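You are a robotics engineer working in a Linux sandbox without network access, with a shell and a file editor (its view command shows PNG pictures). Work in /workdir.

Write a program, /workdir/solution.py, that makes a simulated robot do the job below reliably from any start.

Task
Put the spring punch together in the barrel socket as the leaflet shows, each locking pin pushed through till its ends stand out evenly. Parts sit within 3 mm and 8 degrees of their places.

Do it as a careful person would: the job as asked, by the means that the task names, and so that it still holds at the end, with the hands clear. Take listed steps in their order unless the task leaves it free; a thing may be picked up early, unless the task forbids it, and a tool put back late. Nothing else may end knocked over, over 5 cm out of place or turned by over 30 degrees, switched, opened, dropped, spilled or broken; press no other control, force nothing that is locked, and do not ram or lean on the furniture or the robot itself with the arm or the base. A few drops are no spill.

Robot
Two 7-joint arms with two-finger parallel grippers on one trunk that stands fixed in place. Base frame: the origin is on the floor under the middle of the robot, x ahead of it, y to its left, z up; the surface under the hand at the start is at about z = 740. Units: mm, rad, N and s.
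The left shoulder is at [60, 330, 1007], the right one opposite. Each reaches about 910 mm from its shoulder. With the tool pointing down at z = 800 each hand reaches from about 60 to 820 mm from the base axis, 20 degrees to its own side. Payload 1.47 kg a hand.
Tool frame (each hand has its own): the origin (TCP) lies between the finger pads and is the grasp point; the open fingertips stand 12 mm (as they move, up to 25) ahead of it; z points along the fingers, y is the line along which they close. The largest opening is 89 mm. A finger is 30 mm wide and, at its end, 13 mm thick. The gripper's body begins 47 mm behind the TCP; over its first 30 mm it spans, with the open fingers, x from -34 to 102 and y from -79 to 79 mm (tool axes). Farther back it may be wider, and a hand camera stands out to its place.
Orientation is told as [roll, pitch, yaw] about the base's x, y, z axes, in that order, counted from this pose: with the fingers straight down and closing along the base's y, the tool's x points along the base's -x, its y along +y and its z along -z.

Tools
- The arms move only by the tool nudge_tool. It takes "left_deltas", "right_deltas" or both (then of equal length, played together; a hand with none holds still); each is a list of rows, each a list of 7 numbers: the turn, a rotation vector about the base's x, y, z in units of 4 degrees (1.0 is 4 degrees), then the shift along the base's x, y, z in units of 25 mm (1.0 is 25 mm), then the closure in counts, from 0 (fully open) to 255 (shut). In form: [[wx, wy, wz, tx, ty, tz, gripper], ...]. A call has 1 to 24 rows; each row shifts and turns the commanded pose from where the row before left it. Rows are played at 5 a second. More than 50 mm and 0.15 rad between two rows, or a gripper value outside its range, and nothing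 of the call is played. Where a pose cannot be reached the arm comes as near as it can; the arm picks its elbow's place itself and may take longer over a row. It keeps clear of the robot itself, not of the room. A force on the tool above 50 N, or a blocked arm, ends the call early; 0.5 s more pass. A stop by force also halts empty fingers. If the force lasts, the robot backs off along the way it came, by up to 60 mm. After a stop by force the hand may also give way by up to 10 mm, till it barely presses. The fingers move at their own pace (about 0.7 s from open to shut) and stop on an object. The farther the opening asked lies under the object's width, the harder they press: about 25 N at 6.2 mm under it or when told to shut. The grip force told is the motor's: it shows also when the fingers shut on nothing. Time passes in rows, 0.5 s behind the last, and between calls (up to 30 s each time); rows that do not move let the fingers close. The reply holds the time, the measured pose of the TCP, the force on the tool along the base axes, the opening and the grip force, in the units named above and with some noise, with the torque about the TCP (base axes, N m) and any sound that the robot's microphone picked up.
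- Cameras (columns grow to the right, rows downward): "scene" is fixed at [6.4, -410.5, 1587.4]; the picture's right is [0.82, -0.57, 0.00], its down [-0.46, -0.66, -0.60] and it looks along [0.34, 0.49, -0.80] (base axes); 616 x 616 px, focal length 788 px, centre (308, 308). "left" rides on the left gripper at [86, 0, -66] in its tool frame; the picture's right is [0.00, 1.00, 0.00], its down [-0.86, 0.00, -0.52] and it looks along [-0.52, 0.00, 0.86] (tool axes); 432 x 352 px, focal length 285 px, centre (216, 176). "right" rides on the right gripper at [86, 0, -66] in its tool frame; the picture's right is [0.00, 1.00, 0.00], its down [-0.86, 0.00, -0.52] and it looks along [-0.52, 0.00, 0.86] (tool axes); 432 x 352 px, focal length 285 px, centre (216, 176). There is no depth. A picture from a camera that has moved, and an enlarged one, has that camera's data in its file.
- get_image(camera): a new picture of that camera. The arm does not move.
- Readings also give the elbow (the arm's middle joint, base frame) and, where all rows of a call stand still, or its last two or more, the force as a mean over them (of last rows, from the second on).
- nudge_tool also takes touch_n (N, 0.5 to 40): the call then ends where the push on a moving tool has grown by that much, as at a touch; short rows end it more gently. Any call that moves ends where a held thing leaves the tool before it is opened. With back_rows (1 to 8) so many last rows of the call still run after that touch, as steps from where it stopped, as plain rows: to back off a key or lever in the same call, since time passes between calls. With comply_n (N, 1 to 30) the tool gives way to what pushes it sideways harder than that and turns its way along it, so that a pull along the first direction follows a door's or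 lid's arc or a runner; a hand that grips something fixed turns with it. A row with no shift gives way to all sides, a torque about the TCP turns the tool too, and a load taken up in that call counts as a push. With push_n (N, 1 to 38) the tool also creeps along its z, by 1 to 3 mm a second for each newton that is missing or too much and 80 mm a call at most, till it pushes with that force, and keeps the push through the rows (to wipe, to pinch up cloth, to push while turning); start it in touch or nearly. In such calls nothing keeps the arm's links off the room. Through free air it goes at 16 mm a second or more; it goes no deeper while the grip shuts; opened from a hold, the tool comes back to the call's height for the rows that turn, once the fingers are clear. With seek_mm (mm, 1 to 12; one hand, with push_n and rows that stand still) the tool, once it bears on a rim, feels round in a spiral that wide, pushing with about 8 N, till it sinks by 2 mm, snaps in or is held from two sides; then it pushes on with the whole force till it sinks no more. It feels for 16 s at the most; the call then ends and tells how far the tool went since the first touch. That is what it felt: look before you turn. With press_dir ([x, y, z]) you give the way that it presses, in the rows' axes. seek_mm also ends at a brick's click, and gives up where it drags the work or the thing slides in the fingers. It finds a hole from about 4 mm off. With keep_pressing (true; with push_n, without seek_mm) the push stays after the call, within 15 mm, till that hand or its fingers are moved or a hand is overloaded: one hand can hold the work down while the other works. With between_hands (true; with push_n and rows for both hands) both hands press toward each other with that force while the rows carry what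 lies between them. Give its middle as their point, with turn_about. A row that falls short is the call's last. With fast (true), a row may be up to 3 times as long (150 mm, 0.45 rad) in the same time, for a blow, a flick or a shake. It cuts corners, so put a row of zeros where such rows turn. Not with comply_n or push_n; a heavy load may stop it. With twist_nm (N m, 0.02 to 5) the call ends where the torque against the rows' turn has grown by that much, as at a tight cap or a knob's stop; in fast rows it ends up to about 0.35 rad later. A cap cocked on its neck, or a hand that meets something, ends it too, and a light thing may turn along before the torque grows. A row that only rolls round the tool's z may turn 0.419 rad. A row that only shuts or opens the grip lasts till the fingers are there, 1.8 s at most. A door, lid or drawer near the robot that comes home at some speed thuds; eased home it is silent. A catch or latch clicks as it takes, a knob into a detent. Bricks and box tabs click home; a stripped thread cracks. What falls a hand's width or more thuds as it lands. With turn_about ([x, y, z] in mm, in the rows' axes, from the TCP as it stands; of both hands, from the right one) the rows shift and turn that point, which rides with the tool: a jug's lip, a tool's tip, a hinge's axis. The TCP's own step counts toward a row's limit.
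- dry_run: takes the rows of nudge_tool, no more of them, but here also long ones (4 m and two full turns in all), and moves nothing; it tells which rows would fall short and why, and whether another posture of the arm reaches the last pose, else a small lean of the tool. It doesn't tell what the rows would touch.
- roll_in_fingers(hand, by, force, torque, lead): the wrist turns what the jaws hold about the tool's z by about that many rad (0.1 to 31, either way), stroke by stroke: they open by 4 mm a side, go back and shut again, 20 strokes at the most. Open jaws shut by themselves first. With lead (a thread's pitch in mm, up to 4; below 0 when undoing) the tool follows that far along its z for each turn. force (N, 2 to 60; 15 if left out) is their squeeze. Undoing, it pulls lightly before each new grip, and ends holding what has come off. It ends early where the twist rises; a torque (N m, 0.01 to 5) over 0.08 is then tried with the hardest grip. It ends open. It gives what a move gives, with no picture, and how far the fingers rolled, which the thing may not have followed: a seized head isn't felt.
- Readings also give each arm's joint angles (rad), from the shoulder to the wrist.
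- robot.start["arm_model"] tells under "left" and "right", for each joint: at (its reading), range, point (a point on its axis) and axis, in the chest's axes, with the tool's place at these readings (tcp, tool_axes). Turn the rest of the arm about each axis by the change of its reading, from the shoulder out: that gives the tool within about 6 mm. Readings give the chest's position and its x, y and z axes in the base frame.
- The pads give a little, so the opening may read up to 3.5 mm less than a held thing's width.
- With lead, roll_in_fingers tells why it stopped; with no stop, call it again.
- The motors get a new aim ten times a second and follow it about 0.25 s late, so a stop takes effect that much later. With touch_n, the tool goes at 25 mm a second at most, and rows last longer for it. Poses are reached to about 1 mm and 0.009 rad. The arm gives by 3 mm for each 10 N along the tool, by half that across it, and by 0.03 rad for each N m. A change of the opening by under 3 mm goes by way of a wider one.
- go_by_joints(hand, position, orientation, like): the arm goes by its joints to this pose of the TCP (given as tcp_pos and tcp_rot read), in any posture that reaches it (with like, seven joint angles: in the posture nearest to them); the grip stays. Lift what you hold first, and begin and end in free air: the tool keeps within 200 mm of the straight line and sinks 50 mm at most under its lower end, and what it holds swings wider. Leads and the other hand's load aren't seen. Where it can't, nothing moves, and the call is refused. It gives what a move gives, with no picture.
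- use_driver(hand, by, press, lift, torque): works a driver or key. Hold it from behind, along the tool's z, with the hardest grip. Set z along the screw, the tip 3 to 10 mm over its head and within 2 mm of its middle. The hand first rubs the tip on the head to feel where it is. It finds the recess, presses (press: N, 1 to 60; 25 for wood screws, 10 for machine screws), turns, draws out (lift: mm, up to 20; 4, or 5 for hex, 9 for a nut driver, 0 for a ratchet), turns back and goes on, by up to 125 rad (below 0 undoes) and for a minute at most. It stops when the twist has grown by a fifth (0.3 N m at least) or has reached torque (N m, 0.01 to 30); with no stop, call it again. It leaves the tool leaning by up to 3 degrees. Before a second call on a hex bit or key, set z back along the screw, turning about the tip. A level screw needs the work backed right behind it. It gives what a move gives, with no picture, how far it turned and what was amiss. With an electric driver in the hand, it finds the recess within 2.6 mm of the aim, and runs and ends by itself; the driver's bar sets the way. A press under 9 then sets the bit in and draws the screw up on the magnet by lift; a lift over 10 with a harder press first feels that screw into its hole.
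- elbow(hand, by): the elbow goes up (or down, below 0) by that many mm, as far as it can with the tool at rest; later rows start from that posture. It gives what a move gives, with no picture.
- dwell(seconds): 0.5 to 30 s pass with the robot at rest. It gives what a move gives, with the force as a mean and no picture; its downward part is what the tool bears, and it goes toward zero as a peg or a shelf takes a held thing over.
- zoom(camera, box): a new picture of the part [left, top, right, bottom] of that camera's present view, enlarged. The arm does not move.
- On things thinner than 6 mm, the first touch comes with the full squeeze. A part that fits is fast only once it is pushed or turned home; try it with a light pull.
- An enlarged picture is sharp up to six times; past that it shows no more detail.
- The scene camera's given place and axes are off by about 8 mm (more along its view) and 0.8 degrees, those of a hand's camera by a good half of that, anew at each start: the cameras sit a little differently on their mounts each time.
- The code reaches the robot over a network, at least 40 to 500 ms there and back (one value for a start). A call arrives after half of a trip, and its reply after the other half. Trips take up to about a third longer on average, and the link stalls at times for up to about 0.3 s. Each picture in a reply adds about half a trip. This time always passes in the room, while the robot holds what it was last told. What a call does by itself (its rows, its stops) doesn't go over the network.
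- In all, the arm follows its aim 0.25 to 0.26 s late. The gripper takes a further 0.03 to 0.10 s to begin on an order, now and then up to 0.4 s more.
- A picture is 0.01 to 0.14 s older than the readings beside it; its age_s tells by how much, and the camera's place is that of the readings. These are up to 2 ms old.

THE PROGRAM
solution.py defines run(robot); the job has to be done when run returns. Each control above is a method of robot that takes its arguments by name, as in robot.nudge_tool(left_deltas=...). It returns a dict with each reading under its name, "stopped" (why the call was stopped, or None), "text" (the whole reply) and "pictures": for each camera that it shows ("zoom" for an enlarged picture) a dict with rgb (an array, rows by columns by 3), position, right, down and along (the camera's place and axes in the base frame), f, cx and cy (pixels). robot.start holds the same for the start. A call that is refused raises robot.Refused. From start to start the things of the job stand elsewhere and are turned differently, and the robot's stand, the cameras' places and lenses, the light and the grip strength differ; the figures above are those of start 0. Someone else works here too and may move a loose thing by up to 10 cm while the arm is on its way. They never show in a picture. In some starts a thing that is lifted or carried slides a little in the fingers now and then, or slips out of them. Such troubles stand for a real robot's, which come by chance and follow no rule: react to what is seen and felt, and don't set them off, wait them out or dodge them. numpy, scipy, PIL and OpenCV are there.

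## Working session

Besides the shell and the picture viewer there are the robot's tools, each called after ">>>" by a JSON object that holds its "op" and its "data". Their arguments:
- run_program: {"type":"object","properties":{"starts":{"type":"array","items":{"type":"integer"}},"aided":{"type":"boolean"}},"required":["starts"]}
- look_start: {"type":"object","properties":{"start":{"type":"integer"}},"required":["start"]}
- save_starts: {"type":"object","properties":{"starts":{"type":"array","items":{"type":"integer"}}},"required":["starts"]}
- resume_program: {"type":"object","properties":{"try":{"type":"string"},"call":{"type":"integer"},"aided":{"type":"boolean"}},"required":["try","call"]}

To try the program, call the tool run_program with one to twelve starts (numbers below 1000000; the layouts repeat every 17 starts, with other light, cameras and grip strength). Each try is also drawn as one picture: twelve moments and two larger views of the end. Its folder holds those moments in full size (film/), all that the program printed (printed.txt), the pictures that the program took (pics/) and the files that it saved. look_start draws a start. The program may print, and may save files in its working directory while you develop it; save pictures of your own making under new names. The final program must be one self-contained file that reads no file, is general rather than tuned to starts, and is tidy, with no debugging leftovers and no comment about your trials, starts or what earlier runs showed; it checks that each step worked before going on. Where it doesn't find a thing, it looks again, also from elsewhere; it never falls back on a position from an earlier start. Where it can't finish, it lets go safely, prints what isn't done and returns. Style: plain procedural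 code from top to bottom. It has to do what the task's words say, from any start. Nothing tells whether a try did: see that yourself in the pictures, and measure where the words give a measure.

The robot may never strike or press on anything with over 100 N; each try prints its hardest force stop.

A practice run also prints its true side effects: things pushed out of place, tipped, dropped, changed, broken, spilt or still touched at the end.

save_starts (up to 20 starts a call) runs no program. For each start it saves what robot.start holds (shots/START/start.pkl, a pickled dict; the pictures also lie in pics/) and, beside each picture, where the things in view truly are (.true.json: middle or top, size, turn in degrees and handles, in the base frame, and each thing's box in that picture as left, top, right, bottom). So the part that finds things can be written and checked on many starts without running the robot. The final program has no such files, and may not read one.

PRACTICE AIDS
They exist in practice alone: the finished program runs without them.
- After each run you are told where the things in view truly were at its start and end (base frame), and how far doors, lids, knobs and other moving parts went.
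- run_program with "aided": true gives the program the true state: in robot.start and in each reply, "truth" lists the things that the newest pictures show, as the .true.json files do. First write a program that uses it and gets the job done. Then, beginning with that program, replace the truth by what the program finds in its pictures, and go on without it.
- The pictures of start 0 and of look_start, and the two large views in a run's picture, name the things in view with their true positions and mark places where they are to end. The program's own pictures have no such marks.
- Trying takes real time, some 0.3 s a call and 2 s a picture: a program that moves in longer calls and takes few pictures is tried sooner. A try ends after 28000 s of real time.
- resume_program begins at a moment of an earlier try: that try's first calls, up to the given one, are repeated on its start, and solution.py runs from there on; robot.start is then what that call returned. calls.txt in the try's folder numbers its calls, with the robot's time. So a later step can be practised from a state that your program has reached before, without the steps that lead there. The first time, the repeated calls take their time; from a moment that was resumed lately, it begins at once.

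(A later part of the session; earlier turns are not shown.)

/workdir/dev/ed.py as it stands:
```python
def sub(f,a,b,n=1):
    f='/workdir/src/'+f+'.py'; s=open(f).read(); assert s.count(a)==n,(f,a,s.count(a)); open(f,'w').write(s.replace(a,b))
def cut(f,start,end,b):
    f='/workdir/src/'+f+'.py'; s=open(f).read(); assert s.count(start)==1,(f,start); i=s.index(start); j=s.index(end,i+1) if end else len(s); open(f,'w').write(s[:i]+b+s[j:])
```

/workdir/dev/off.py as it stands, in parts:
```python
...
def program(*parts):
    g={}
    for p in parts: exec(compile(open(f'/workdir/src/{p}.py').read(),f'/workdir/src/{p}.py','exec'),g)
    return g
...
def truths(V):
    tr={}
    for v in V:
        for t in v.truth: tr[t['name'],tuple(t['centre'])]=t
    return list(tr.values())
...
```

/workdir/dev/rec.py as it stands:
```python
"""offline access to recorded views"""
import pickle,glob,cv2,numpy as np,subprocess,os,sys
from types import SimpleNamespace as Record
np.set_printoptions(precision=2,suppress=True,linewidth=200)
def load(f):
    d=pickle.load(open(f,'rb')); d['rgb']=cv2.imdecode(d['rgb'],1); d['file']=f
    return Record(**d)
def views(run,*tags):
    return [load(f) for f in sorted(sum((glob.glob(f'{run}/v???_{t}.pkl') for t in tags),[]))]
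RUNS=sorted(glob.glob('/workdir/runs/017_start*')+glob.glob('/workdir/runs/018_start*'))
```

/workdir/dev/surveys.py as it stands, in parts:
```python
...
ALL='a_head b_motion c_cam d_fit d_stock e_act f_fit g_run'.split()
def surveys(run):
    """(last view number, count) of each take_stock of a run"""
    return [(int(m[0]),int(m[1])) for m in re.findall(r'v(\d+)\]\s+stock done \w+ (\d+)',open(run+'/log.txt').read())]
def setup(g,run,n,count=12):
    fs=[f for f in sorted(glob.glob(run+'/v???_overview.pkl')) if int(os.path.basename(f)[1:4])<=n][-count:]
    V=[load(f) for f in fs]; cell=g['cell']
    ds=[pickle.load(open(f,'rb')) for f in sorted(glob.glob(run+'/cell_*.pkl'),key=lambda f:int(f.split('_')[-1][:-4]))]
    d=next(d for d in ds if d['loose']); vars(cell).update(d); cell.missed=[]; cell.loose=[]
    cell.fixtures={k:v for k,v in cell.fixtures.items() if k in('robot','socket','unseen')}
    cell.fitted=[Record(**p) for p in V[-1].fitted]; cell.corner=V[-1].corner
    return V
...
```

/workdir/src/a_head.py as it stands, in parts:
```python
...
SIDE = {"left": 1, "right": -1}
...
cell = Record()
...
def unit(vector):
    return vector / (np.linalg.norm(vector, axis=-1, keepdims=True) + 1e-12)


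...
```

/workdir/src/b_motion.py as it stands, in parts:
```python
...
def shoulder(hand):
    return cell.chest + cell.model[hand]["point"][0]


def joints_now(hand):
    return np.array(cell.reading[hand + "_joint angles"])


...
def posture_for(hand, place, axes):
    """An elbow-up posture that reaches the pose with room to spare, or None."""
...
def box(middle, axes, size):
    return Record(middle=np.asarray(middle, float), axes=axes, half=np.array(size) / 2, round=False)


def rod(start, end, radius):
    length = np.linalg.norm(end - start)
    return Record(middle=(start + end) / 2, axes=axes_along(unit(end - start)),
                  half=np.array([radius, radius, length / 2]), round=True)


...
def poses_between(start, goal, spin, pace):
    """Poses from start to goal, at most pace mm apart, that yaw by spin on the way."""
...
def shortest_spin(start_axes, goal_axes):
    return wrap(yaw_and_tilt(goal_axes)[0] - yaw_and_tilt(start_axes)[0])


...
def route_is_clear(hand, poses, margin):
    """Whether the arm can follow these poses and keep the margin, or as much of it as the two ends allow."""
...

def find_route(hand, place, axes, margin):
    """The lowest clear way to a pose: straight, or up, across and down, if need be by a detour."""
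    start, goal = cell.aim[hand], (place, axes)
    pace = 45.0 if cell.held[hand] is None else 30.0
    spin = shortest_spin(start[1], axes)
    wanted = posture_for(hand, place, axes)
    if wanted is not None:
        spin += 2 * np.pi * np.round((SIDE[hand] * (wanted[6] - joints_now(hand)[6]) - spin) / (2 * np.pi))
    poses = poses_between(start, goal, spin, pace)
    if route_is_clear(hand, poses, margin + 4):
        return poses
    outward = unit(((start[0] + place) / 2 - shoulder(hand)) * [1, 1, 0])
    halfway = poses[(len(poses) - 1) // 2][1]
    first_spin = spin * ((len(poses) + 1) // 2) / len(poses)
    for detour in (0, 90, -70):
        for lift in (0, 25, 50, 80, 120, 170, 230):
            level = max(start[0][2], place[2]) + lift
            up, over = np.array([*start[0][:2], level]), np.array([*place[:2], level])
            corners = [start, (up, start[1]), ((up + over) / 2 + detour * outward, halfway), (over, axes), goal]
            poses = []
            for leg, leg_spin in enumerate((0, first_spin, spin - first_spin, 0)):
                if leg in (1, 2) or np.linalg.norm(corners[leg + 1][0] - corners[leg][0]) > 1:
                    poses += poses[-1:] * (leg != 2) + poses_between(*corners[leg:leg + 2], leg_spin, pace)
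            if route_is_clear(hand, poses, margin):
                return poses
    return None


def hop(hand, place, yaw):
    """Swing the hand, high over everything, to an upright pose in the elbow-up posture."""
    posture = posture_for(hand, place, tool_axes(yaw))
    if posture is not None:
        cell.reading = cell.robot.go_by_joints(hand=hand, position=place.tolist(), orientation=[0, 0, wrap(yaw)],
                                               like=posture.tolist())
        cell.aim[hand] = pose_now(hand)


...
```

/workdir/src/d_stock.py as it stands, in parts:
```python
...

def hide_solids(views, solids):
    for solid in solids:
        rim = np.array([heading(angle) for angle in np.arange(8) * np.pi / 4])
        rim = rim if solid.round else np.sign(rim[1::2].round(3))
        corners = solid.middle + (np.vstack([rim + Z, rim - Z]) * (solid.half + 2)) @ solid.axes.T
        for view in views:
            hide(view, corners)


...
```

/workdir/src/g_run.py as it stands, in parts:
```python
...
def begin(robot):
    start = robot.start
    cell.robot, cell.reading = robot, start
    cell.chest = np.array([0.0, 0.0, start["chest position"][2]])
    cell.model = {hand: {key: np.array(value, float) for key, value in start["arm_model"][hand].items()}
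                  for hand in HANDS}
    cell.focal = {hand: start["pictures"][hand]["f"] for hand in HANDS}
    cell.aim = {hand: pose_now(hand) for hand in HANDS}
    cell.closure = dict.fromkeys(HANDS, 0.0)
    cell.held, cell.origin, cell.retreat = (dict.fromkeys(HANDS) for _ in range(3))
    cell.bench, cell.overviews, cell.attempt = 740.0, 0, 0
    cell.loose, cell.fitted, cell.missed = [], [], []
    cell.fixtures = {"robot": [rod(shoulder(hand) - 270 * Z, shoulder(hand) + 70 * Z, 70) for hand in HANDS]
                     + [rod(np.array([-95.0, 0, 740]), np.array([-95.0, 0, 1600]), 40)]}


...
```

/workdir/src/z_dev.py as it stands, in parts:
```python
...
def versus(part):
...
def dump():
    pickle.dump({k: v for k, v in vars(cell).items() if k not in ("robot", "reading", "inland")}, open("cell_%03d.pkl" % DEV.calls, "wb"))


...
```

```bash
cd /workdir; cat dev/surveys.py; echo ------; cat dev/where.py; echo ------; cat dev/fake.py; echo -----; cat dev/lying.py; echo ----; cat ed.py; cat mk.sh py
```

```text
"""recorded surveys: helpers"""
from off import *
import re,time
ALL='a_head b_motion c_cam d_fit d_stock e_act f_fit g_run'.split()
def surveys(run):
    """(last view number, count) of each take_stock of a run"""
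    return [(int(m[0]),int(m[1])) for m in re.findall(r'v(\d+)\]\s+stock done \w+ (\d+)',open(run+'/log.txt').read())]
def setup(g,run,n,count=12):
    fs=[f for f in sorted(glob.glob(run+'/v???_overview.pkl')) if int(os.path.basename(f)[1:4])<=n][-count:]
    V=[load(f) for f in fs]; cell=g['cell']
    ds=[pickle.load(open(f,'rb')) for f in sorted(glob.glob(run+'/cell_*.pkl'),key=lambda f:int(f.split('_')[-1][:-4]))]
    d=next(d for d in ds if d['loose']); vars(cell).update(d); cell.missed=[]; cell.loose=[]
    cell.fixtures={k:v for k,v in cell.fixtures.items() if k in('robot','socket','unseen')}
    cell.fitted=[Record(**p) for p in V[-1].fitted]; cell.corner=V[-1].corner
    return V
def R(s): return glob.glob('/workdir/runs/*start%s'%s)[-1]
------
"""where.py kind run firstview... : crops of the overview pictures round the true place of a part"""
from off import *
g=program(*'a_head b_motion c_cam d_fit d_stock'.split())
kind=sys.argv[1]; ims=[]
for spec in sys.argv[2:]:
    run,n=spec.split(':'); n=int(n); run=glob.glob('/workdir/runs/*start'+run)[-1]
    V=[v for v in views(run,'overview') if n-12<int(os.path.basename(v.file)[1:4])<=n]
    T=[t for t in truths(V) if NAMES.get(t['name'])==kind]
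    print(spec,[(t['centre'],t['tilt'],t['yaw']) for t in T])
    if not T: continue
    c=np.array(T[0]['centre'],float)
    V=sorted(V,key=lambda v:np.linalg.norm(g['project'](v,c)-v.centre))[:8:2]
    for v in V:
        p=g['project'](v,c); im=cv2.getRectSubPix(v.rgb,(110,110),tuple(map(float,p)))
        im=cv2.resize(im,None,fx=4,fy=4,interpolation=cv2.INTER_CUBIC); cv2.putText(im,spec,(3,14),0,.5,(255,255,0),1); ims.append(im)
sheet(ims,4,'/workdir/pics/where.png')
------
"""kinematic stand-in of the robot for planner tests: ./py dev/fake.py layouts   (perception is stubbed by the truth)"""
import sys,pickle,json,glob,os,numpy as np,time,cv2
sys.path.insert(0,'/workdir/dev'); from lay import things
np.set_printoptions(precision=1,suppress=True,linewidth=200)
PARTS='a_head b_motion c_cam d_fit d_stock e_act f_fit g_run'.split()
NAMES = {"drilled barrel": "barrel", "return spring": "return spring", "pointed plunger": "plunger","locking pin": "pin", "outer spring": "outer spring", "brass collar": "collar"}
def simulate(n,edit=None,verbose=False,prefit=0):
    os.chdir('/workdir'); G={}
    for p in PARTS: exec(compile(open(f'/workdir/src/{p}.py').read(),f'/workdir/src/{p}.py','exec'),G)
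    g=type('g',(),{k:staticmethod(v) if callable(v) else v for k,v in G.items() if k[0]!='_'}); cell=G['cell']; Z=g.Z
    d=pickle.load(open(f'shots/{n}/start.pkl','rb')); d['arm_model']=eval(open('runs/002_start1/printed.txt').read().split('\n')[1])
    T=[t for t in things(n) if abs(t['centre'][1])<480]; W=[]
    for t in T:
        if t['name'] in NAMES:
            kind=NAMES[t['name']]; yaw,tilt=np.radians([t['yaw'],t['tilt']])
            axis=g.heading(yaw) if kind=='pin' else g.heading(yaw-np.pi/2)*np.sin(tilt)+Z*np.cos(tilt)
            if kind=='collar' and t['tilt']>8: axis=g.heading(np.radians(-68))*np.sin(tilt)+Z*np.cos(tilt)
            p=g.grounded.__call__ if 0 else g.new_part(kind,np.array(t['centre'],float),axis,g.heading(yaw) if kind in g.DRILLED and tilt<.5 else None)
            if not any(q.kind==kind and np.linalg.norm(q.middle-p.middle)<3 for q in W): W.append(p)
    c=np.array([t for t in T if t['name']=='pin rest'][0]['centre'],float); socket=np.array([c[0]-9.7,c[1]+150.4,740])
    if edit: edit(g,W,socket)
    count=dict(calls=0,pics=0,nolook=0)
    class R:
        class Refused(Exception): pass
        start=d
        def __init__(s): s.r={k:v for k,v in d.items() if k!='pictures'}; s.r['text']=''; s.cmd={}; s.hold={}
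        def pic(s,key):
            count['pics']+=1; return {'pictures':{key:dict(rgb=np.zeros((2,2,3),np.uint8),f=285,cx=216,cy=176)}}
        def get_image(s,camera): return s.pic(camera)
        def zoom(s,camera,box): assert 0<=box[0]<box[2]<=432 and 0<=box[1]<box[3]<=352,box; return s.pic('zoom')
        def dwell(s,seconds): s.r['time_s']+=seconds+.3; count['calls']+=1; return dict(s.r)
        def go_by_joints(s,hand,position,orientation,like):
            s.r[hand+'_joint angles']=like; s.cmd.pop(hand,None); s.r['time_s']+=3; count['calls']+=1; return dict(s.r)
        def nudge_tool(s,**kw):
            count['calls']+=1
            h='left' if 'left_deltas' in kw else 'right'; q=np.array(s.r[h+'_joint angles'])
            if h not in s.cmd: s.cmd[h]=G['arm_chain'](h,q)[2:]
            p,A=s.cmd[h]; stop=None
            for row in kw[h+'_deltas']:
                assert np.linalg.norm(row[:3])*np.radians(4)<=.15 and np.linalg.norm(row[3:6])<=2,row
                if 'touch_n' in kw and h in s.hold and row[5]<0:
                    low=g.part_points(g.moved(s.hold[h][1],A,p))[:,2].min()
                    if low+row[5]*25<740: row=list(row); row[5]=(740-low)/25; stop='as much as was asked'
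                p=p+np.array(row[3:6])*25; A=G['turn'](np.array(row[:3])*np.radians(4))@A
                q2=G['solve_arm'](h,p,A,q)
                if not G['within_limits'](h,q2,0): print('  FAKE: short',h,p,q2)
                if q2 is not None: q=q2
                s.r['time_s']+=.2
                if stop: break
            s.r['time_s']+=.9
            s.cmd[h]=(p,A); s.r[h+'_joint angles']=q.tolist(); w=max(0,88.9-.35*row[6])
            if row[6]<255:
                if h in s.hold:
                    t=s.hold.pop(h)[0]; u=g.grounded(t,8); t.middle,t.axis=u.middle,u.axis
                    if g.is_tall(t) and t.bore is None: t.bore=g.heading(1.)
            elif h not in s.hold and s.r[h+'_grip_width']>1:
                for t in sorted(W,key=lambda t:-g.SIZE[t.kind][0]):
                    k=g.in_tool(t,p,A)
                    if min(g.distance_to(so,np.array([[x,0,z] for x in(-15,-12,0,12) for z in (15,22,24)])).min() for so in g.part_solids(k))<1:
                        s.hold[h]=(t,k); break
            if h in s.hold:
                t,k=s.hold[h]; w=2*g.SIZE[k.kind][0]; u=g.moved(k,A,p); t.middle,t.axis,t.bore=u.middle,u.axis,u.bore
            s.r[h+'_grip_width']=w; s.r['stopped']=stop
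            return dict(s.r)
    def nearest(part): return min((q for q in W if q.kind==part.kind),key=lambda q:np.linalg.norm(q.middle-part.middle))
    def take_stock(views):
        cell.inland=np.maximum(0,np.arange(g.PLAN_SIZE[0])+cell.corner[0]-(socket[0]-105))[:,None]*np.ones(g.PLAN_SIZE[1])
        for t in T:
            c=np.array([*t['centre'][:2],740.]); a=g.heading(np.radians(t['yaw']))
            if t['name']=='pin rest': a=np.cross(Z,a); cell.fixtures['rest']=[g.block_on(c,a,g.REST),g.block_on(c,a,(72,18,24))]
            if t['name']=='plunger stand': cell.fixtures['stand']=[g.block_on(c,a,g.STAND),g.block_on(c+60*a,a,(56,64,50))]
            if t['name']=='leaflet':
                foot=c-96*np.cross(Z,a); up=134*np.cross(Z,a)+265*Z; axes=np.column_stack([a,np.cross(g.unit(up),a),g.unit(up)])
                cell.fixtures['leaflet']=[g.box(foot+up/2+40*axes[:,1],axes,(430,84,np.linalg.norm(up)+10))]
        cell.loose=[g.grounded(g.new_part(p.kind,p.middle.copy(),p.axis),3) for p in W if np.linalg.norm((p.middle-socket)[:2])>12]
        if verbose: print('  views',len(views))
        return True
    def examine(part):
        if not part.examined:
            if len(G['close_views'](part))<3: print('  few views',part.kind)
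            q=nearest(part); part.bore=q.bore if g.is_tall(part) else None; part.examined=True
    def is_in_place(part):
        q=nearest(part)
        if part.kind=='pin':
            if len(G['look_round'](g.on_axis(g.level_of(part)),95,[[g.tool_axes(cell.line+s)] for s in(-np.pi/2,np.pi/2)],190))<2: print('  few pin views')
            if np.linalg.norm((q.middle-socket)[:2])<14 and q.middle[2]>800 and abs(q.middle[2]-part.middle[2])<5:
                e=getattr(q,'e',3.); q.e=0; part.middle=g.on_axis(g.level_of(part))+e*g.Y; return True
            return False
        if part.kind!='return spring' and len(G['close_views'](part))<3: print('  few views fitted',part.kind)
        part.bore=q.bore
        return np.linalg.norm((q.middle-socket)[:2])<5
    def calibrate(views,give,reaches):
        if verbose or give==4 and len(views)<8: print('  cal views',len(views))
        return 1
    G.update(develop=lambda v:v,take_stock=take_stock,examine=examine,is_in_place=is_in_place,calibrate=calibrate,find_bench=lambda v:0,
             find_fixture=lambda views,*a:(socket,g.Y),last_look=lambda h,p:G['take_view'](h,*g.aim_at(p)),seeming_sag=lambda h:0,
             bore_light=lambda:len(G['look_round'](g.on_axis(80),60,[[g.tool_axes(y,g.CAMERA_LEAN) for y in g.YAWS[::6]]],150)))
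    def spy(name,f):
        inner=G[name]
        def outer(*a,**k): r=inner(*a,**k); f(r,*a); return r
        G[name]=outer
    spy('overview',lambda r,m:len(r)<12 and print('  overview',len(r)))
    if verbose: spy('pick_up',lambda r,grip,goals:print('  picked',grip.hand,grip.part.kind,cell.held[grip.hand].middle,cell.held[grip.hand].axis))
    spy('set_down',lambda r,*a:print('  set down',cell.loose[-1].kind,cell.loose[-1].middle-socket))
    inner_persist=G['persist']
    def persist(task,*a):
        def w(*a):
            try: task(*a)
            except g.Setback as e:
                import traceback; print('   ',' < '.join(f.name for f in traceback.extract_tb(e.__traceback__)[::-1]),[ (h,g.pose_now(h)[0],np.degrees(g.yaw_and_tilt(g.pose_now(h)[1])[0]).round(),np.array(g.joints_now(h))) for h in g.HANDS if not g.is_parked(h)]); raise
        return inner_persist(w,*a)
    G['persist']=persist
    t=time.time(); r=R(); print('#### layout',n); G['run'](r); print('  cpu',round(time.time()-t),'t',round(r.r['time_s']),count,flush=True)
    return G
if __name__=='__main__':
    for n in map(int,sys.argv[1:]): simulate(n,verbose=len(sys.argv)==2)
-----
from fake import *
import io,contextlib
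def make(seed,kinds):
    def edit(g,W,socket):
        rng=np.random.default_rng(seed); n=seed%17
        T=things(n); S=[g.block_on(socket,g.Y,g.PLATE)]
        for t in T:
            c=np.array([*t['centre'][:2],740.]); a=g.heading(np.radians(t['yaw']))
            if t['name']=='pin rest': S.append(g.block_on(c,np.cross(g.Z,a),g.REST))
            if t['name']=='plunger stand': S.append(g.block_on(c,a,g.STAND))
            if t['name']=='leaflet': S.append(g.block_on(c,a,(420,200,50)))
        for p in W:
            if p.kind in kinds:
                old=p.middle.copy()
                for _ in range(999):
                    s=rng.uniform(.1,.9); p.middle=old*s+socket*(1-s)+rng.normal(size=3)*35; p.middle[2]=740+g.SIZE[p.kind][0]
                    p.axis=g.heading(rng.uniform(0,6.28)); p.bore=None
                    if p.middle[0]>socket[0]-95 and g.gap(g.part_points(p),S+[s for q in W if q is not p for s in g.part_solids(q)])>1: break
                print('  lay',p.kind,(p.middle-socket)[:2].round(),np.degrees(g.azimuth(p.axis)).round())
    return edit
K=['barrel','return spring','plunger','outer spring','collar','pin']
for seed in range(int(sys.argv[1]),int(sys.argv[2])):
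    b=io.StringIO()
    with contextlib.redirect_stdout(b): simulate(seed%17,make(seed,[K[seed%6]] if len(sys.argv)<4 else sys.argv[3:]))
    o=b.getvalue().split('\n'); ok='assembled' in b.getvalue() and 'Setback' not in b.getvalue()
    print(seed,'OK' if ok else 'BAD','; '.join(l.strip()[:130] for l in o if l.strip().startswith(('lay','set down','Setback','Not done','FAKE'))or ' < ' in l)[:520],flush=True)
----
#!/bin/bash
out=$1; shift; : > $out.tmp
for p in "$@"; do cat /workdir/src/$p.py >> $out.tmp; done; mv $out.tmp $out
#!/bin/bash
OMP_NUM_THREADS=1 OPENBLAS_NUM_THREADS=1 PYTHONPATH=$PYTHONPATH:/workdir/dev timeout ${T:-560} python3 "$@"cat: ed.py: No such file or directory
```

```bash
cd /workdir; ls runs | tr '\n' ' '; echo; grep -h "SETBACK" runs/021_*/log.txt runs/022_*/log.txt | cut -c1-170 | sed 's/^\[[^]]*\]//' | sort | uniq -c | sort -rn; df -h . | tail -1
```

```text
002_start1 003_start2 005_start0 006_start0 007_start0 008_start0 009_start0 010_start0 011_start0 012_start0 013_start0 013_start1 013_start5 014_start0 015_start2 016_start0 017_start0 017_start1 017_start2 017_start3 017_start5 017_start6 018_start106 018_start108 018_start109 018_start110 018_start111 018_start112 018_start113 018_start114 018_start115 018_start116 018_start117 018_start118 019_start109 019_start5 020_start119 020_start121 020_start125 020_start133 021_start137 021_start139 021_start140 021_start141 021_start143 021_start144 021_start145 021_start146 021_start147 021_start148 021_start149 021_start151 022_start152 022_start153 022_start154 022_start155 022_start156 022_start158 022_start159 022_start160 022_start163 022_start164 022_start167 022_start168 023_start170 023_start171 023_start173 023_start174 023_start175 023_start176 023_start177 023_start178 023_start179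 023_start180 023_start182 023_start184 024_start170 
     22  SETBACK the barrel's cross hole is not to be seen | examine < take < fit_upright < do_step
      2  SETBACK the outer spring is not where it seemed to be | examine < take < fit_upright < do_step
      1  SETBACK the pin slipped out of the fingers | play < slide < pick_up < move_aside < make_room
      1  SETBACK the outer spring is no longer where it was | last_look < pick_up < take < fit_upright < do_step
      1  SETBACK the fingers came down on something at the return spring | pick_up < take < fit_upright < do_step
      1  SETBACK the fingers came down on something at the pin | pick_up < take < fit_pin < do_step
      1  SETBACK the collar slipped out of the fingers | play < travel < go_before < fit_upright < do_step
      1  SETBACK the collar slipped out of the fingers | play < slide < pick_up < take < fit_upright < do_step
      1  SETBACK the collar is no longer where it was | last_look < pick_up < take < fit_upright < do_step
      1  SETBACK the collar is no longer where it was | last_look < pick_up < move_aside < make_room
      1  SETBACK the collar does not go in | fit_upright < do_step
      1  SETBACK the barrel slipped out of the fingers | play < travel < go_before < fit_upright < do_step
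      1  SETBACK the barrel is not where it seemed to be | examine < take < fit_upright < do_step
/dev/vda        252G  4.9G   77G   6% /
```

```bash
cd /workdir; cat dev/ed.py; ./py - <<'E'
from ed import *
cut('b_motion','def find_route(hand','def hop(hand','''def at_level(place, level):
    return np.array([*place[:2], level])


def find_route(hand, place, axes, margin):
    """The lowest clear way to a pose: straight, or up, across and down, if need be by a detour.

    A held part that has to climb is carried low till it is near the goal."""
    start, goal, laden = cell.aim[hand], (place, axes), cell.held[hand] is not None
    pace = 30.0 if laden else 45.0
    spin = shortest_spin(start[1], axes)
    wanted = posture_for(hand, place, axes)
    if wanted is not None:
        spin += 2 * np.pi * np.round((SIDE[hand] * (wanted[6] - joints_now(hand)[6]) - spin) / (2 * np.pi))
    poses = poses_between(start, goal, spin, pace)
    across = at_level(place - start[0], 0)
    ways = [(place - 100 * unit(across), level, 0) for level in np.arange(start[0][2], place[2] - 20, 25)
            if laden and np.linalg.norm(across) > 130]
    if not ways and route_is_clear(hand, poses, margin + 4):
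        return poses
    ways += [(place, max(start[0][2], place[2]) + lift, detour)
             for detour in (0, 90, -70) for lift in (0, 25, 50, 80, 120, 170, 230)]
    outward = unit(at_level(start[0] + across / 2 - shoulder(hand), 0))
    halfway, first_spin = poses[(len(poses) - 1) // 2][1], spin * ((len(poses) + 1) // 2) / len(poses)
    for near, level, detour in ways:
        up, over = at_level(start[0], level), at_level(near, level)
        corners = [start, (up, start[1]), ((up + over) / 2 + detour * outward, halfway), (over, axes), (near, axes), goal]
        poses = []
        for leg, leg_spin in enumerate((0, first_spin, spin - first_spin, 0, 0)):
            if leg in (1, 2) or np.linalg.norm(corners[leg + 1][0] - corners[leg][0]) > 1:
                poses += poses[-1:] * (leg != 2) + poses_between(*corners[leg:leg + 2], leg_spin, pace)
        if route_is_clear(hand, poses, margin):
            return poses
    return None


''')
sub('g_run','''                     + [rod(np.array([-95.0, 0, 740]), np.array([-95.0, 0, 1600]), 40)]}''','''                     + [rod(np.array([-95.0, 0, 740]), np.array([-95.0, 0, 1600]), 40)],
                     "behind": [box([-395, 0, 1000], np.eye(3), (400, 2400, 2000))]}''')
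E
sed -i "s/if k in('robot','socket','unseen')/if k in('robot','socket','unseen','behind')/" dev/surveys.py
(./py dev/fake.py 0 1 2 3 4 5 6 7 8 > /tmp/f1.txt 2>&1 &  ./py dev/fake.py 9 10 11 12 13 14 15 16 > /tmp/f2.txt 2>&1; wait); cat /tmp/f1.txt /tmp/f2.txt
```

```text
def sub(f,a,b,n=1):
    f='/workdir/src/'+f+'.py'; s=open(f).read(); assert s.count(a)==n,(f,a,s.count(a)); open(f,'w').write(s.replace(a,b))
def cut(f,start,end,b):
    f='/workdir/src/'+f+'.py'; s=open(f).read(); assert s.count(start)==1,(f,start); i=s.index(start); j=s.index(end,i+1) if end else len(s); open(f,'w').write(s[:i]+b+s[j:])
#### layout 0
The punch is assembled.
  cpu 10 t 718 {'calls': 428, 'pics': 80, 'nolook': 0}
#### layout 1
  cal views 7
  set down pin [110. 120.   3.]
The punch is assembled.
  cpu 16 t 776 {'calls': 456, 'pics': 83, 'nolook': 0}
#### layout 2
  set down barrel [140.  120.   12.5]
  set down barrel [140.  120.   42.5]
  set down collar [110.  90.   4.]
The punch is assembled.
  cpu 15 t 888 {'calls': 519, 'pics': 92, 'nolook': 0}
#### layout 3
  cal views 7
  set down pin [200. 210.   3.]
The punch is assembled.
  cpu 13 t 790 {'calls': 461, 'pics': 82, 'nolook': 0}
#### layout 4
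  cal views 7
The punch is assembled.
  cpu 10 t 751 {'calls': 432, 'pics': 78, 'nolook': 0}
#### layout 5
  set down collar [140.  -0.   4.]
  set down pin [ 20. 270.   3.]
  set down pin [140.   0.   3.]
The punch is assembled.
  cpu 15 t 868 {'calls': 514, 'pics': 92, 'nolook': 0}
#### layout 6
  cal views 7
  set down barrel [200.  210.   42.5]
  set down pin [80.  90.1  3. ]
The punch is assembled.
  cpu 15 t 830 {'calls': 489, 'pics': 87, 'nolook': 0}
#### layout 7
  cal views 7
  set down pin [200. 180.   3.]
The punch is assembled.
  cpu 11 t 770 {'calls': 453, 'pics': 82, 'nolook': 0}
#### layout 8
  cal views 7
The punch is assembled.
  cpu 12 t 721 {'calls': 427, 'pics': 78, 'nolook': 0}
#### layout 9
The punch is assembled.
  cpu 11 t 739 {'calls': 431, 'pics': 80, 'nolook': 0}
#### layout 10
  cal views 7
The punch is assembled.
  cpu 10 t 735 {'calls': 429, 'pics': 78, 'nolook': 0}
#### layout 11
The punch is assembled.
  cpu 10 t 729 {'calls': 429, 'pics': 79, 'nolook': 0}
#### layout 12
  cal views 7
  set down pin [-10. 210.   3.]
The punch is assembled.
  cpu 12 t 790 {'calls': 460, 'pics': 82, 'nolook': 0}
#### layout 13
The punch is assembled.
  cpu 12 t 719 {'calls': 427, 'pics': 79, 'nolook': 0}
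#### layout 14
  cal views 7
  set down collar [140. -30.   4.]
  few views collar
The punch is assembled.
  cpu 13 t 832 {'calls': 482, 'pics': 92, 'nolook': 0}
#### layout 15
  set down pin [170. 210.   3.]
The punch is assembled.
  cpu 10 t 771 {'calls': 457, 'pics': 84, 'nolook': 0}
#### layout 16
The punch is assembled.
  cpu 10 t 746 {'calls': 438, 'pics': 80, 'nolook': 0}
```

```bash
cd /workdir; cat dev/off.py dev/stock.py; ./py dev/where.py "return spring" 170:57 171:59 173:56 178:55 179:57 180:55
```

```text
"""load the program's parts offline"""
import sys; sys.path.insert(0,'/workdir/dev')
from rec import *
def program(*parts):
    g={}
    for p in parts: exec(compile(open(f'/workdir/src/{p}.py').read(),f'/workdir/src/{p}.py','exec'),g)
    return g
from PIL import Image, ImageDraw
def overlay(g,view,outlines,scale=1,gamma=0.8,text=''):
    im=cv2.resize(((view.rgb/255.)**gamma*255).astype(np.uint8),None,fx=scale,fy=scale,interpolation=cv2.INTER_CUBIC)
    for o,col in zip(outlines,[(255,0,0),(0,255,0),(0,255,255),(255,0,255),(255,255,0)]*9):
        for e in o:
            for p in g['project'](view,e[1]):
                if np.all(np.abs(p)<3000): cv2.circle(im,(int(p[0]*scale*16-8),int(p[1]*scale*16-8)),14,col,-1,cv2.LINE_AA,4)
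    cv2.putText(im,text or view.file[-38:-4],(3,12),0,0.4,(255,255,0),1)
    return im
def sheet(ims,cols,out='/tmp/a.png'):
    h=max(i.shape[0] for i in ims); w=max(i.shape[1] for i in ims)
    W=np.zeros((h*((len(ims)+cols-1)//cols),w*cols,3),np.uint8)
    for k,i in enumerate(ims): W[k//cols*h:k//cols*h+i.shape[0],k%cols*w:k%cols*w+i.shape[1]]=i
    Image.fromarray(W).save(out)
CALS=pickle.load(open('/workdir/dev/cals.pkl','rb')) if os.path.exists('/workdir/dev/cals.pkl') else {}
def ready(g,V,cal=True):
    for v in V:
        run=os.path.dirname(v.file)
        v.place,v.axes=g['camera_pose'](v,CALS[run,v.hand][:6] if cal else np.zeros(6)); g['develop'](v)
    return V
def first_survey(run):
    return [v for v in views(run,'survey')][:8]
NAMES = {"drilled barrel": "barrel", "return spring": "return spring", "pointed plunger": "plunger","locking pin": "pin", "outer spring": "outer spring", "brass collar": "collar"}
def truths(V):
    tr={}
    for v in V:
        for t in v.truth: tr[t['name'],tuple(t['centre'])]=t
    return list(tr.values())
def versus(part,tr):
    c=[t for t in tr if NAMES.get(t['name'])==part.kind]
    if not c: return np.full(3,np.nan),None
    t=min(c,key=lambda t:np.linalg.norm(part.middle-t['centre']))
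    return part.middle-t['centre'],t
"""replay get_bearings offline: ./py dev/stock.py runs..."""
from off import *
import time,resource
def rss(): return resource.getrusage(resource.RUSAGE_SELF).ru_maxrss//1024
def replay(run):
    g=program(*'a_head b_motion c_cam d_fit d_stock e_act f_fit g_run'.split()); cell=g['cell']
    t0=time.process_time(); cell.bench=740.; cell.fixtures={}; cell.fitted=[]; cell.missed=[]; cell.mount={h:np.zeros(6) for h in g['HANDS']}
    near=views(run,'getbearings'); first=near[0].file
    far=[v for v in views(run,'overview') if v.file<first][-12:]
    tr=truths(far); cell.corner=far[-1].corner
    for v in far: g['develop'](v)
    o=run[5:]+' rss %d'%rss()
    g['find_bench'](far); f=g['find_fixture'](far,g['socket_outline'],'green',8,116,60); g['note_socket'](f[0],g['azimuth'](f[1])%np.pi)
    for h in g['HANDS']: g['calibrate']([v for v in far if v.hand==h],0,(12,8,5))
    o+=' %d'%rss()
    g['take_stock'](far); o+=' %d'%rss()
    cell.mount={h:np.zeros(6) for h in g['HANDS']}
    for v in near: g['develop'](v)
    for h in g['HANDS'][::-1]: o+=' %.2f'%g['calibrate']([v for v in near if v.hand==h],4,(12,8,5,3))
    o+=' %.2f'%g['calibrate'](near,2,(2.5,1.5)); o+=' %s %.2f'%(cell.socket[:2].round(1),np.degrees(cell.line))+' rss %d'%rss()
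    S=[]; inner=g['find_part']
    def fp(V,k):
        p=inner(V,k); S.append(p and g['seen'](p,V)); return p
    g['find_part']=fp; g['take_stock'](far)
    o+=' | '+' '.join('%s %.0f/%.2f'%(p.kind[:3],np.linalg.norm(versus(p,tr)[0]),sc) for p,sc in zip(cell.loose,[x for x in S if x is not None]))
    print(o,len(cell.fixtures),'%.0fs rss %d'%(time.process_time()-t0,rss()),flush=True)
if __name__=='__main__':
    for run in sys.argv[1:]: replay(run)
170:57 []
171:59 [([298.0, 0.0, 764.0], 0, -35.0)]
173:56 [([375.0, 39.0, 761.0], 90, -84.0)]
178:55 [([390.0, 108.0, 761.0], 90, -92.0)]
179:57 [([363.0, 47.0, 761.0], 90, -68.0)]
180:55 [([392.0, 68.0, 761.0], 90, -90.0)]
```

View /workdir/pics/where.png

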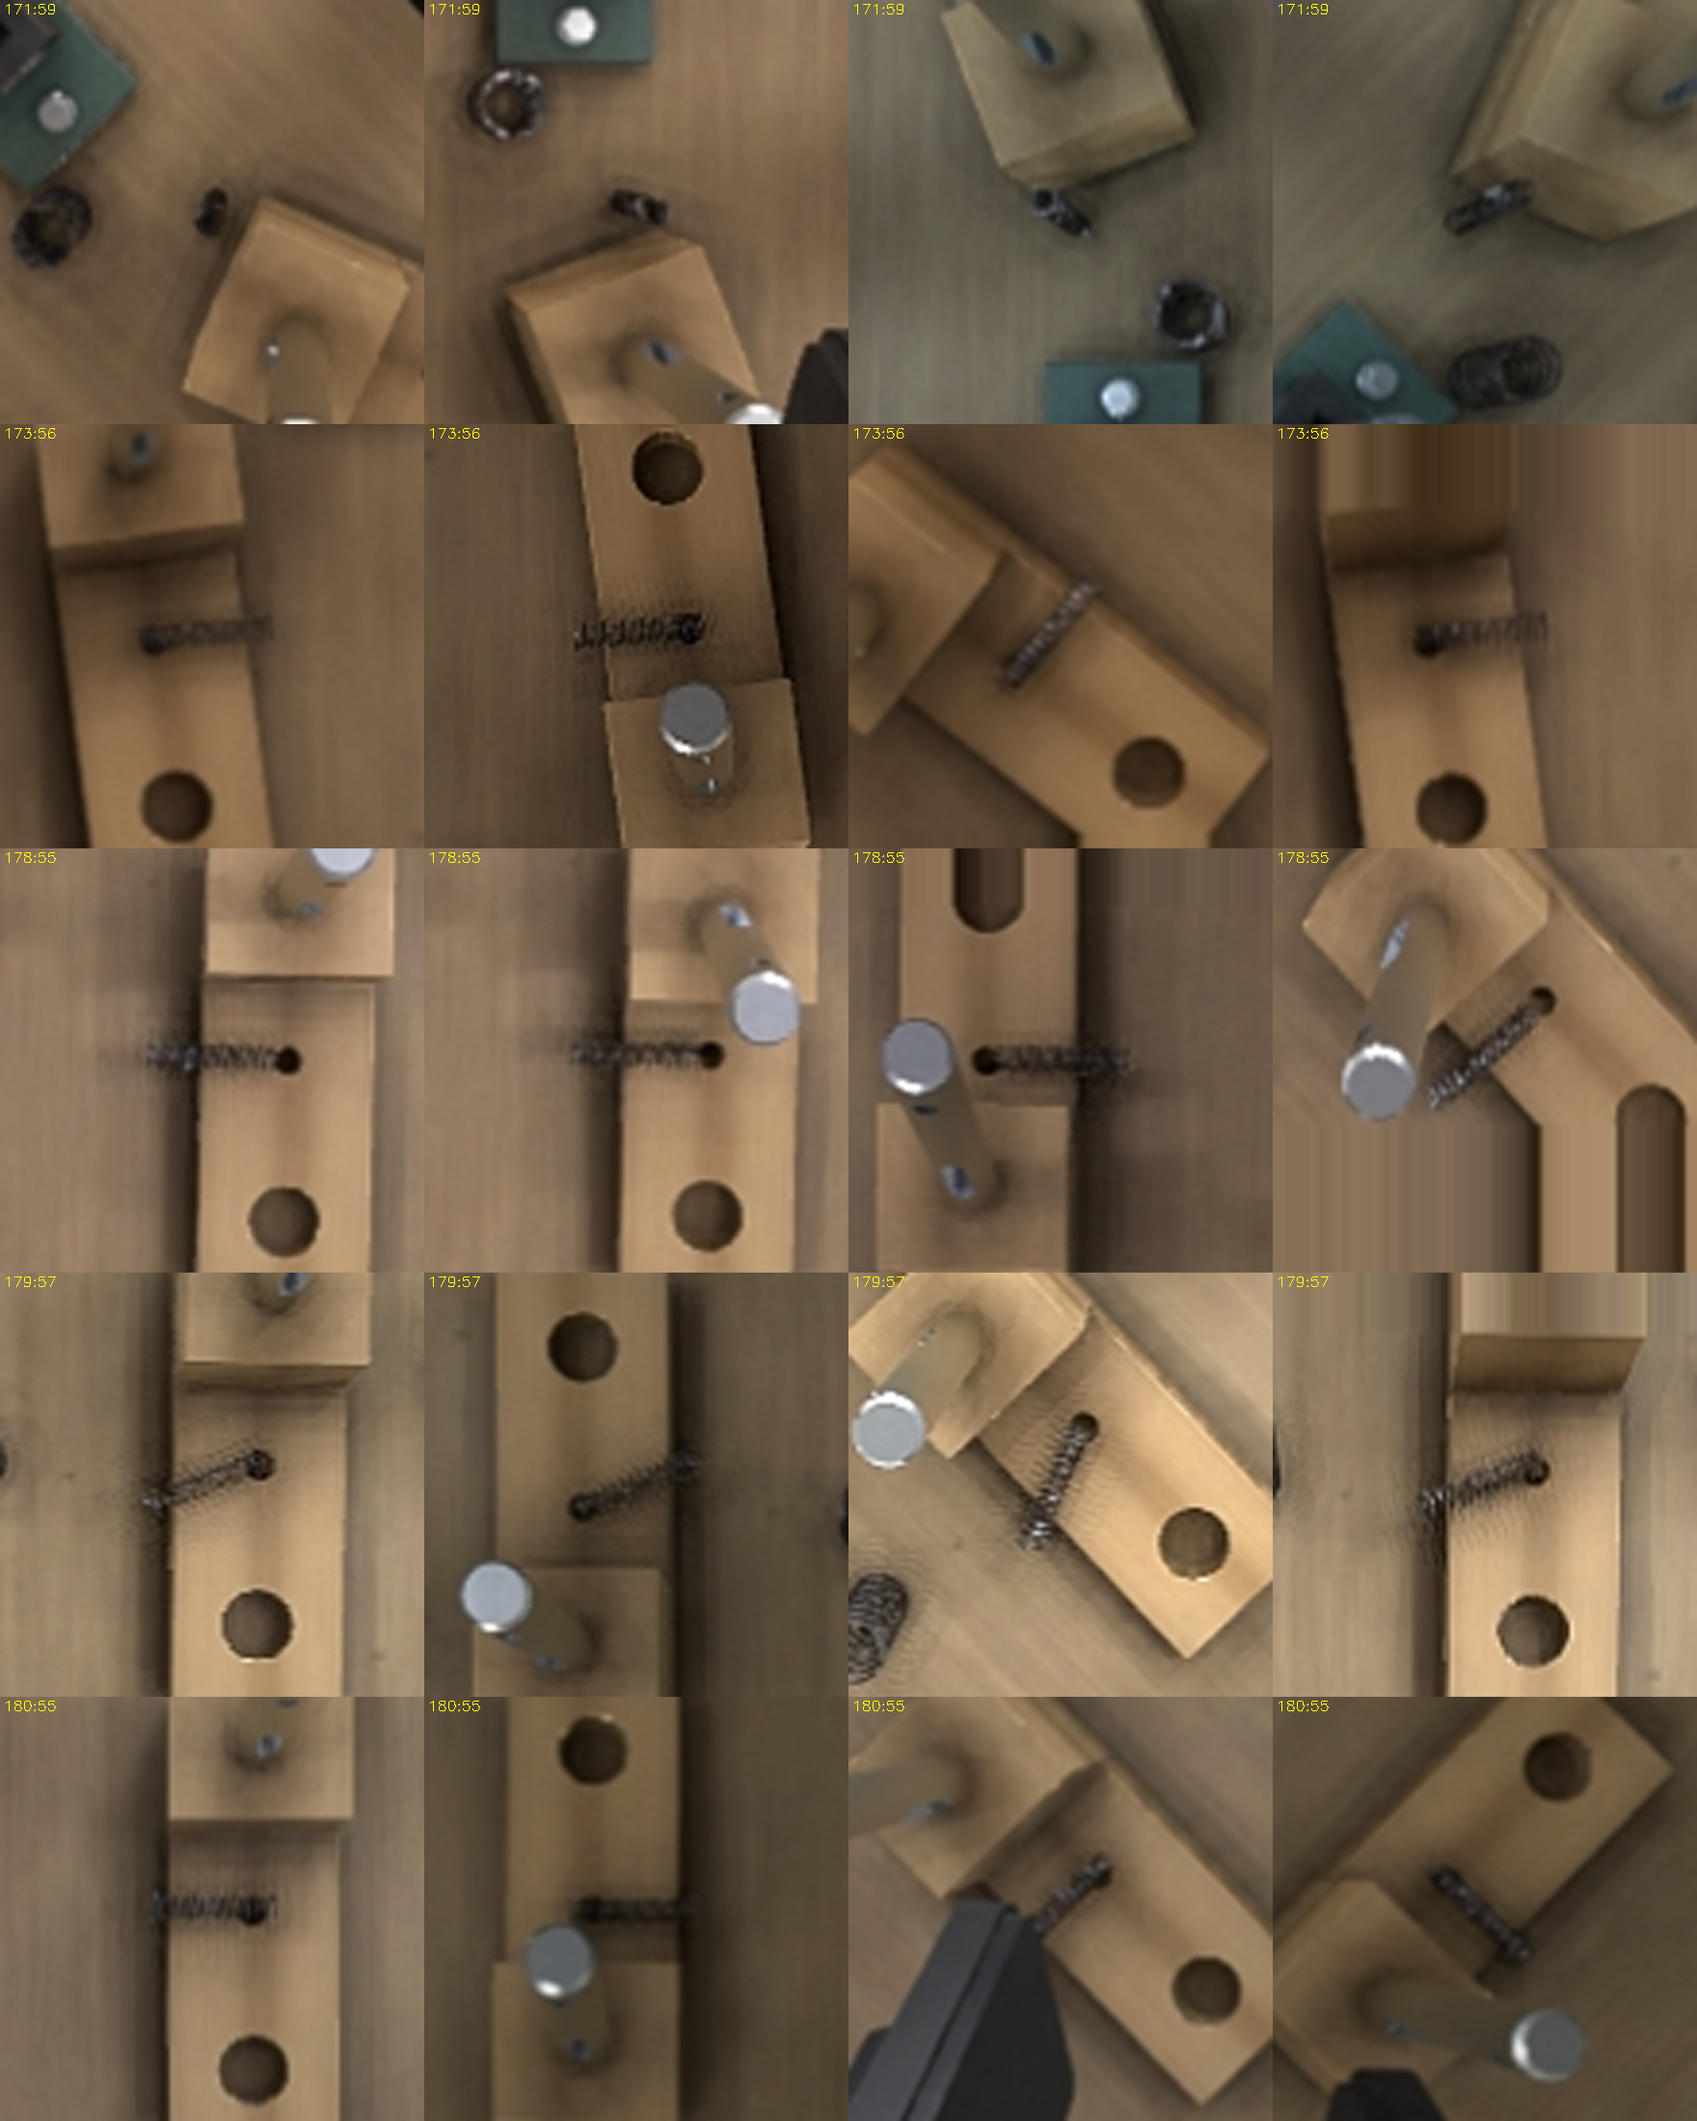

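```bash
cd /workdir; mkdir -p /tmp/bm; cat > dev/bm.py <<'E'
"""take_stock on recorded surveys: ./py dev/bm.py part-of-2 [start:view ...]; prints error/score of each part"""
from surveys import *
FALL='170:57 170:73 170:89 171:59 173:56 178:55 178:71 179:57 179:73 180:55 180:71 174:55 174:71 175:81 175:97 177:80 177:96 176:66 184:71 182:69 182:85 182:101 178:129 178:147 173:82 179:119 173:123'.split()
def firsts(): 
    o=[]
    for run in sorted(glob.glob('/workdir/runs/02[1-3]_*')):
        s=surveys(run)
        if len(s)>1 and s[1][1]==12: o.append('%s:%d'%(run.split('start')[1],s[0][0]))
    return o
def load_case(g,spec):
    s,n=spec.split(':'); run=[r for r in sorted(glob.glob('/workdir/runs/02[1-3]_*start'+s))][-1]
    return setup(g,run,int(n))
def one(spec):
    g=program(*ALL); cell=g['cell']; V=load_case(g,spec); tr=truths(V); t0=time.process_time()
    S={}; inner=g['find_part']
    def fp(V,k):
        p=inner(V,k); S[id(p)]=p and g['seen'](p,V)
        if p is None: S.setdefault('none',[]).append(k)
        return p
    g['find_part']=fp; g['take_stock'](V)
    o=''; bad=bool(S.get('none'))
    for p in cell.loose:
        e,t=versus(p,tr); e=np.linalg.norm(e); w=not e<7; bad|=w
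        o+=' %s%s %.0f/%.2f'%('!'*w,p.kind[:3],e,S[id(p)])
        if w: o+=str(p.middle.round())+'t%.0f'%np.degrees(np.arccos(abs(p.axis[2])))+(str(t['centre'])+'t%s'%t['tilt'] if t else '')
    print('BAD' if bad else 'ok ',spec,o,S.get('none',''),'%.0fs'%(time.process_time()-t0),flush=True)
if __name__=='__main__':
    L=sys.argv[2:]; L=FALL if L==['fall'] else firsts() if L==['first'] else L
    k=int(sys.argv[1])
    for spec in (L if k<0 else L[k::2]): one(spec)
E
cat > both.sh <<'E'
#!/bin/bash
s=$1; shift
./py $s 0 "$@" > /tmp/o0.txt 2>&1 & ./py $s 1 "$@" > /tmp/o1.txt 2>&1; wait; cat /tmp/o0.txt /tmp/o1.txt | sort -k2,2
E
chmod +x both.sh; time ./both.sh dev/bm.py fall
```

```text
ok  171:59  plu 1/0.71 col 2/0.73 out 0/0.38 pin 0/0.73 pin 1/0.70 ret 0/0.43  20s
ok  173:56  plu 1/0.69 col 2/0.61 out 1/0.31 pin 1/0.75 pin 0/0.68 ret 2/0.33  23s
ok  176:66  plu 1/0.72 col 2/0.57 out 2/0.39 pin 1/0.72 pin 2/0.63 ret 0/0.52  22s
ok  179:119  plu 2/0.15 col 3/0.76 out 2/0.34 pin 2/0.72 pin 0/0.68  33s
ok  180:55  plu 1/0.69 col 1/0.65 out 1/0.40 pin 1/0.71 pin 1/0.59 ret 3/0.33  21s
ok  184:71  plu 1/0.68 col 1/0.68 out 2/0.32 pin 1/0.60 pin 2/0.57 ret 1/0.38  21s
BAD 170:57  plu 0/0.76 col 1/0.76 out 1/0.34 pin 1/0.72 pin 2/0.70 !ret 206/0.17[323. -45. 772.]t0[324.0, 160.0, 754.0]t115  25s
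BAD 170:73  plu 0/0.75 col 1/0.63 out 1/0.32 pin 1/0.74 pin 2/0.69 !ret 131/0.32[312.  31. 778.]t0[324.0, 160.0, 754.0]t115  24s
BAD 170:89  plu 0/0.72 col 1/0.68 out 1/0.33 pin 0/0.72 pin 2/0.71 !ret 208/0.38[313. -46. 778.]t5[324.0, 160.0, 754.0]t115  22s
BAD 173:123  col 1/0.64 pin 2/0.74 ['outer spring'] 25s
BAD 173:82  plu 1/0.54 col 3/0.62 !out 265/0.08[ 456. -153.  767.]t3[196.0, -199.0, 752.0]t90 pin 1/0.72 pin 2/0.64  31s
BAD 174:55  plu 1/0.71 col 1/0.59 out 2/0.28 pin 2/0.68 pin 2/0.59 !ret 103/0.34[323.  35. 778.]t0[390.0, 105.0, 745.0]t90  23s
BAD 174:71  plu 1/0.72 col 1/0.60 out 2/0.28 pin 2/0.69 pin 2/0.62 !ret 179/0.38[311. -52. 778.]t0[390.0, 105.0, 745.0]t90  24s
BAD 175:81  plu 0/0.72 col 2/0.71 out 2/0.47 pin 2/0.69 pin 1/0.67 !ret 184/0.37[313. -70. 778.]t0[341.0, 109.0, 745.0]t90  23s
BAD 175:97  plu 1/0.70 col 1/0.77 out 1/0.48 pin 1/0.71 pin 2/0.67 !ret 181/0.68[314. -67. 778.]t0[341.0, 109.0, 745.0]t90  22s
BAD 177:80  plu 1/0.70 col 3/0.67 out 1/0.37 pin 2/0.66 pin 2/0.63 !ret 231/0.51[ 311. -103.  778.]t0[303.0, 126.0, 745.0]t90  22s
BAD 177:96  plu 1/0.69 col 3/0.65 out 2/0.36 pin 2/0.64 pin 2/0.65 !ret 146/0.72[313. -16. 778.]t0[303.0, 126.0, 745.0]t90  26s
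BAD 178:129  !plu 23/0.34[388.  -3. 755.]t87[381.0, -9.0, 777.0]t115 col 1/0.67 out 1/0.42 pin 2/0.56 pin 2/0.55  20s
BAD 178:147  !plu 17/0.39[387.  -3. 763.]t81[381.0, -9.0, 777.0]t115 col 2/0.75 out 2/0.41 pin 1/0.57 pin 2/0.54  20s
BAD 178:55  plu 1/0.72 col 2/0.63 out 2/0.35 pin 2/0.57 pin 2/0.55 !ret 11/0.21[400. 107. 764.]t0[390.0, 108.0, 761.0]t90  20s
BAD 178:71  plu 1/0.68 col 1/0.69 out 2/0.43 pin 2/0.60 pin 1/0.60 !ret 195/0.48[313. -71. 778.]t0[390.0, 108.0, 761.0]t90  23s
BAD 179:57  plu 1/0.73 col 2/0.65 out 2/0.38 pin 1/0.73 pin 0/0.69 !ret 125/0.30[312. -65. 778.]t0[363.0, 47.0, 761.0]t90  22s
BAD 179:73  plu 0/0.71 col 2/0.62 out 1/0.44 pin 1/0.72 pin 1/0.67 !ret 126/0.24[313. -68. 778.]t0[363.0, 47.0, 761.0]t90  24s
BAD 180:71  plu 1/0.71 col 1/0.73 out 1/0.36 pin 2/0.73 pin 1/0.64 !ret 9/0.27[395.  68. 752.]t87[392.0, 68.0, 761.0]t90  21s
BAD 182:101  plu 0/0.72 col 2/0.70 out 1/0.41 pin 2/0.68 pin 3/0.62 !ret 48/0.40[364.  54. 768.]t0[350.0, 51.0, 814.0]t0  21s
BAD 182:69  plu 1/0.71 col 1/0.71 out 1/0.39 pin 1/0.69 pin 2/0.62 !ret 48/0.43[362.  57. 768.]t0[350.0, 51.0, 814.0]t0  22s
BAD 182:85  plu 0/0.67 col 1/0.68 out 0/0.41 pin 1/0.68 pin 2/0.60 !ret 121/0.34[315. -52. 761.]t7[350.0, 51.0, 814.0]t0  21s
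real	5m36.484s
user	10m14.512s
sys	0m10.639s
```

```bash
cd /workdir; cat > dev/bmc.py <<'E'
"""cache of the state before the search for the return spring"""
from bm import *
def cached(g,spec):
    cell=g['cell']; V=load_case(g,spec); f='/tmp/bm/%s.pkl'%spec.replace(':','_')
    if not os.path.exists(f):
        inner=g['find_part']; g['find_part']=lambda V,k: None if k=='return spring' else inner(V,k)
        g['take_stock'](V); g['find_part']=inner
        pickle.dump((cell.fixtures,cell.loose,cell.inland),open(f,'wb'))
    cell.fixtures,cell.loose,cell.inland=pickle.load(open(f,'rb'))
    for v in V: v.place,v.axes=g['camera_pose'](v,cell.mount[v.hand]); g['develop'](v)
    S=cell.fixtures.get('leaflet',[])+cell.fixtures['rest'][1:]+cell.fixtures['socket'][1:]
    g['hide_solids'](V,S+[s for p in cell.fitted+cell.loose if p.kind!='collar' for s in g['part_solids'](p)])
    return V
SPR=FALL[:22]
if __name__=='__main__':
    for spec in (SPR+firsts()[::2])[int(sys.argv[1])::2]: cached(program(*ALL),spec); print('c',spec,flush=True)
E
time T=1500 ./both.sh dev/bmc.py | tr '\n' ' '
```

```text
c 140:12 c 144:12 c 146:12 c 149:12 c 153:12 c 155:12 c 158:12 c 160:12 c 164:12 c 168:12 c 170:57 c 170:73 c 170:89 c 171:12 c 171:59 c 173:56 c 174:12 c 174:55 c 174:71 c 175:81 c 175:97 c 176:12 c 176:66 c 177:80 c 177:96 c 178:12 c 178:55 c 178:71 c 179:57 c 179:73 c 180:12 c 180:55 c 180:71 c 182:101 c 182:69 c 182:85 c 184:24 c 184:71 
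real	7m14.014s
user	13m40.155s
sys	0m18.661s
```

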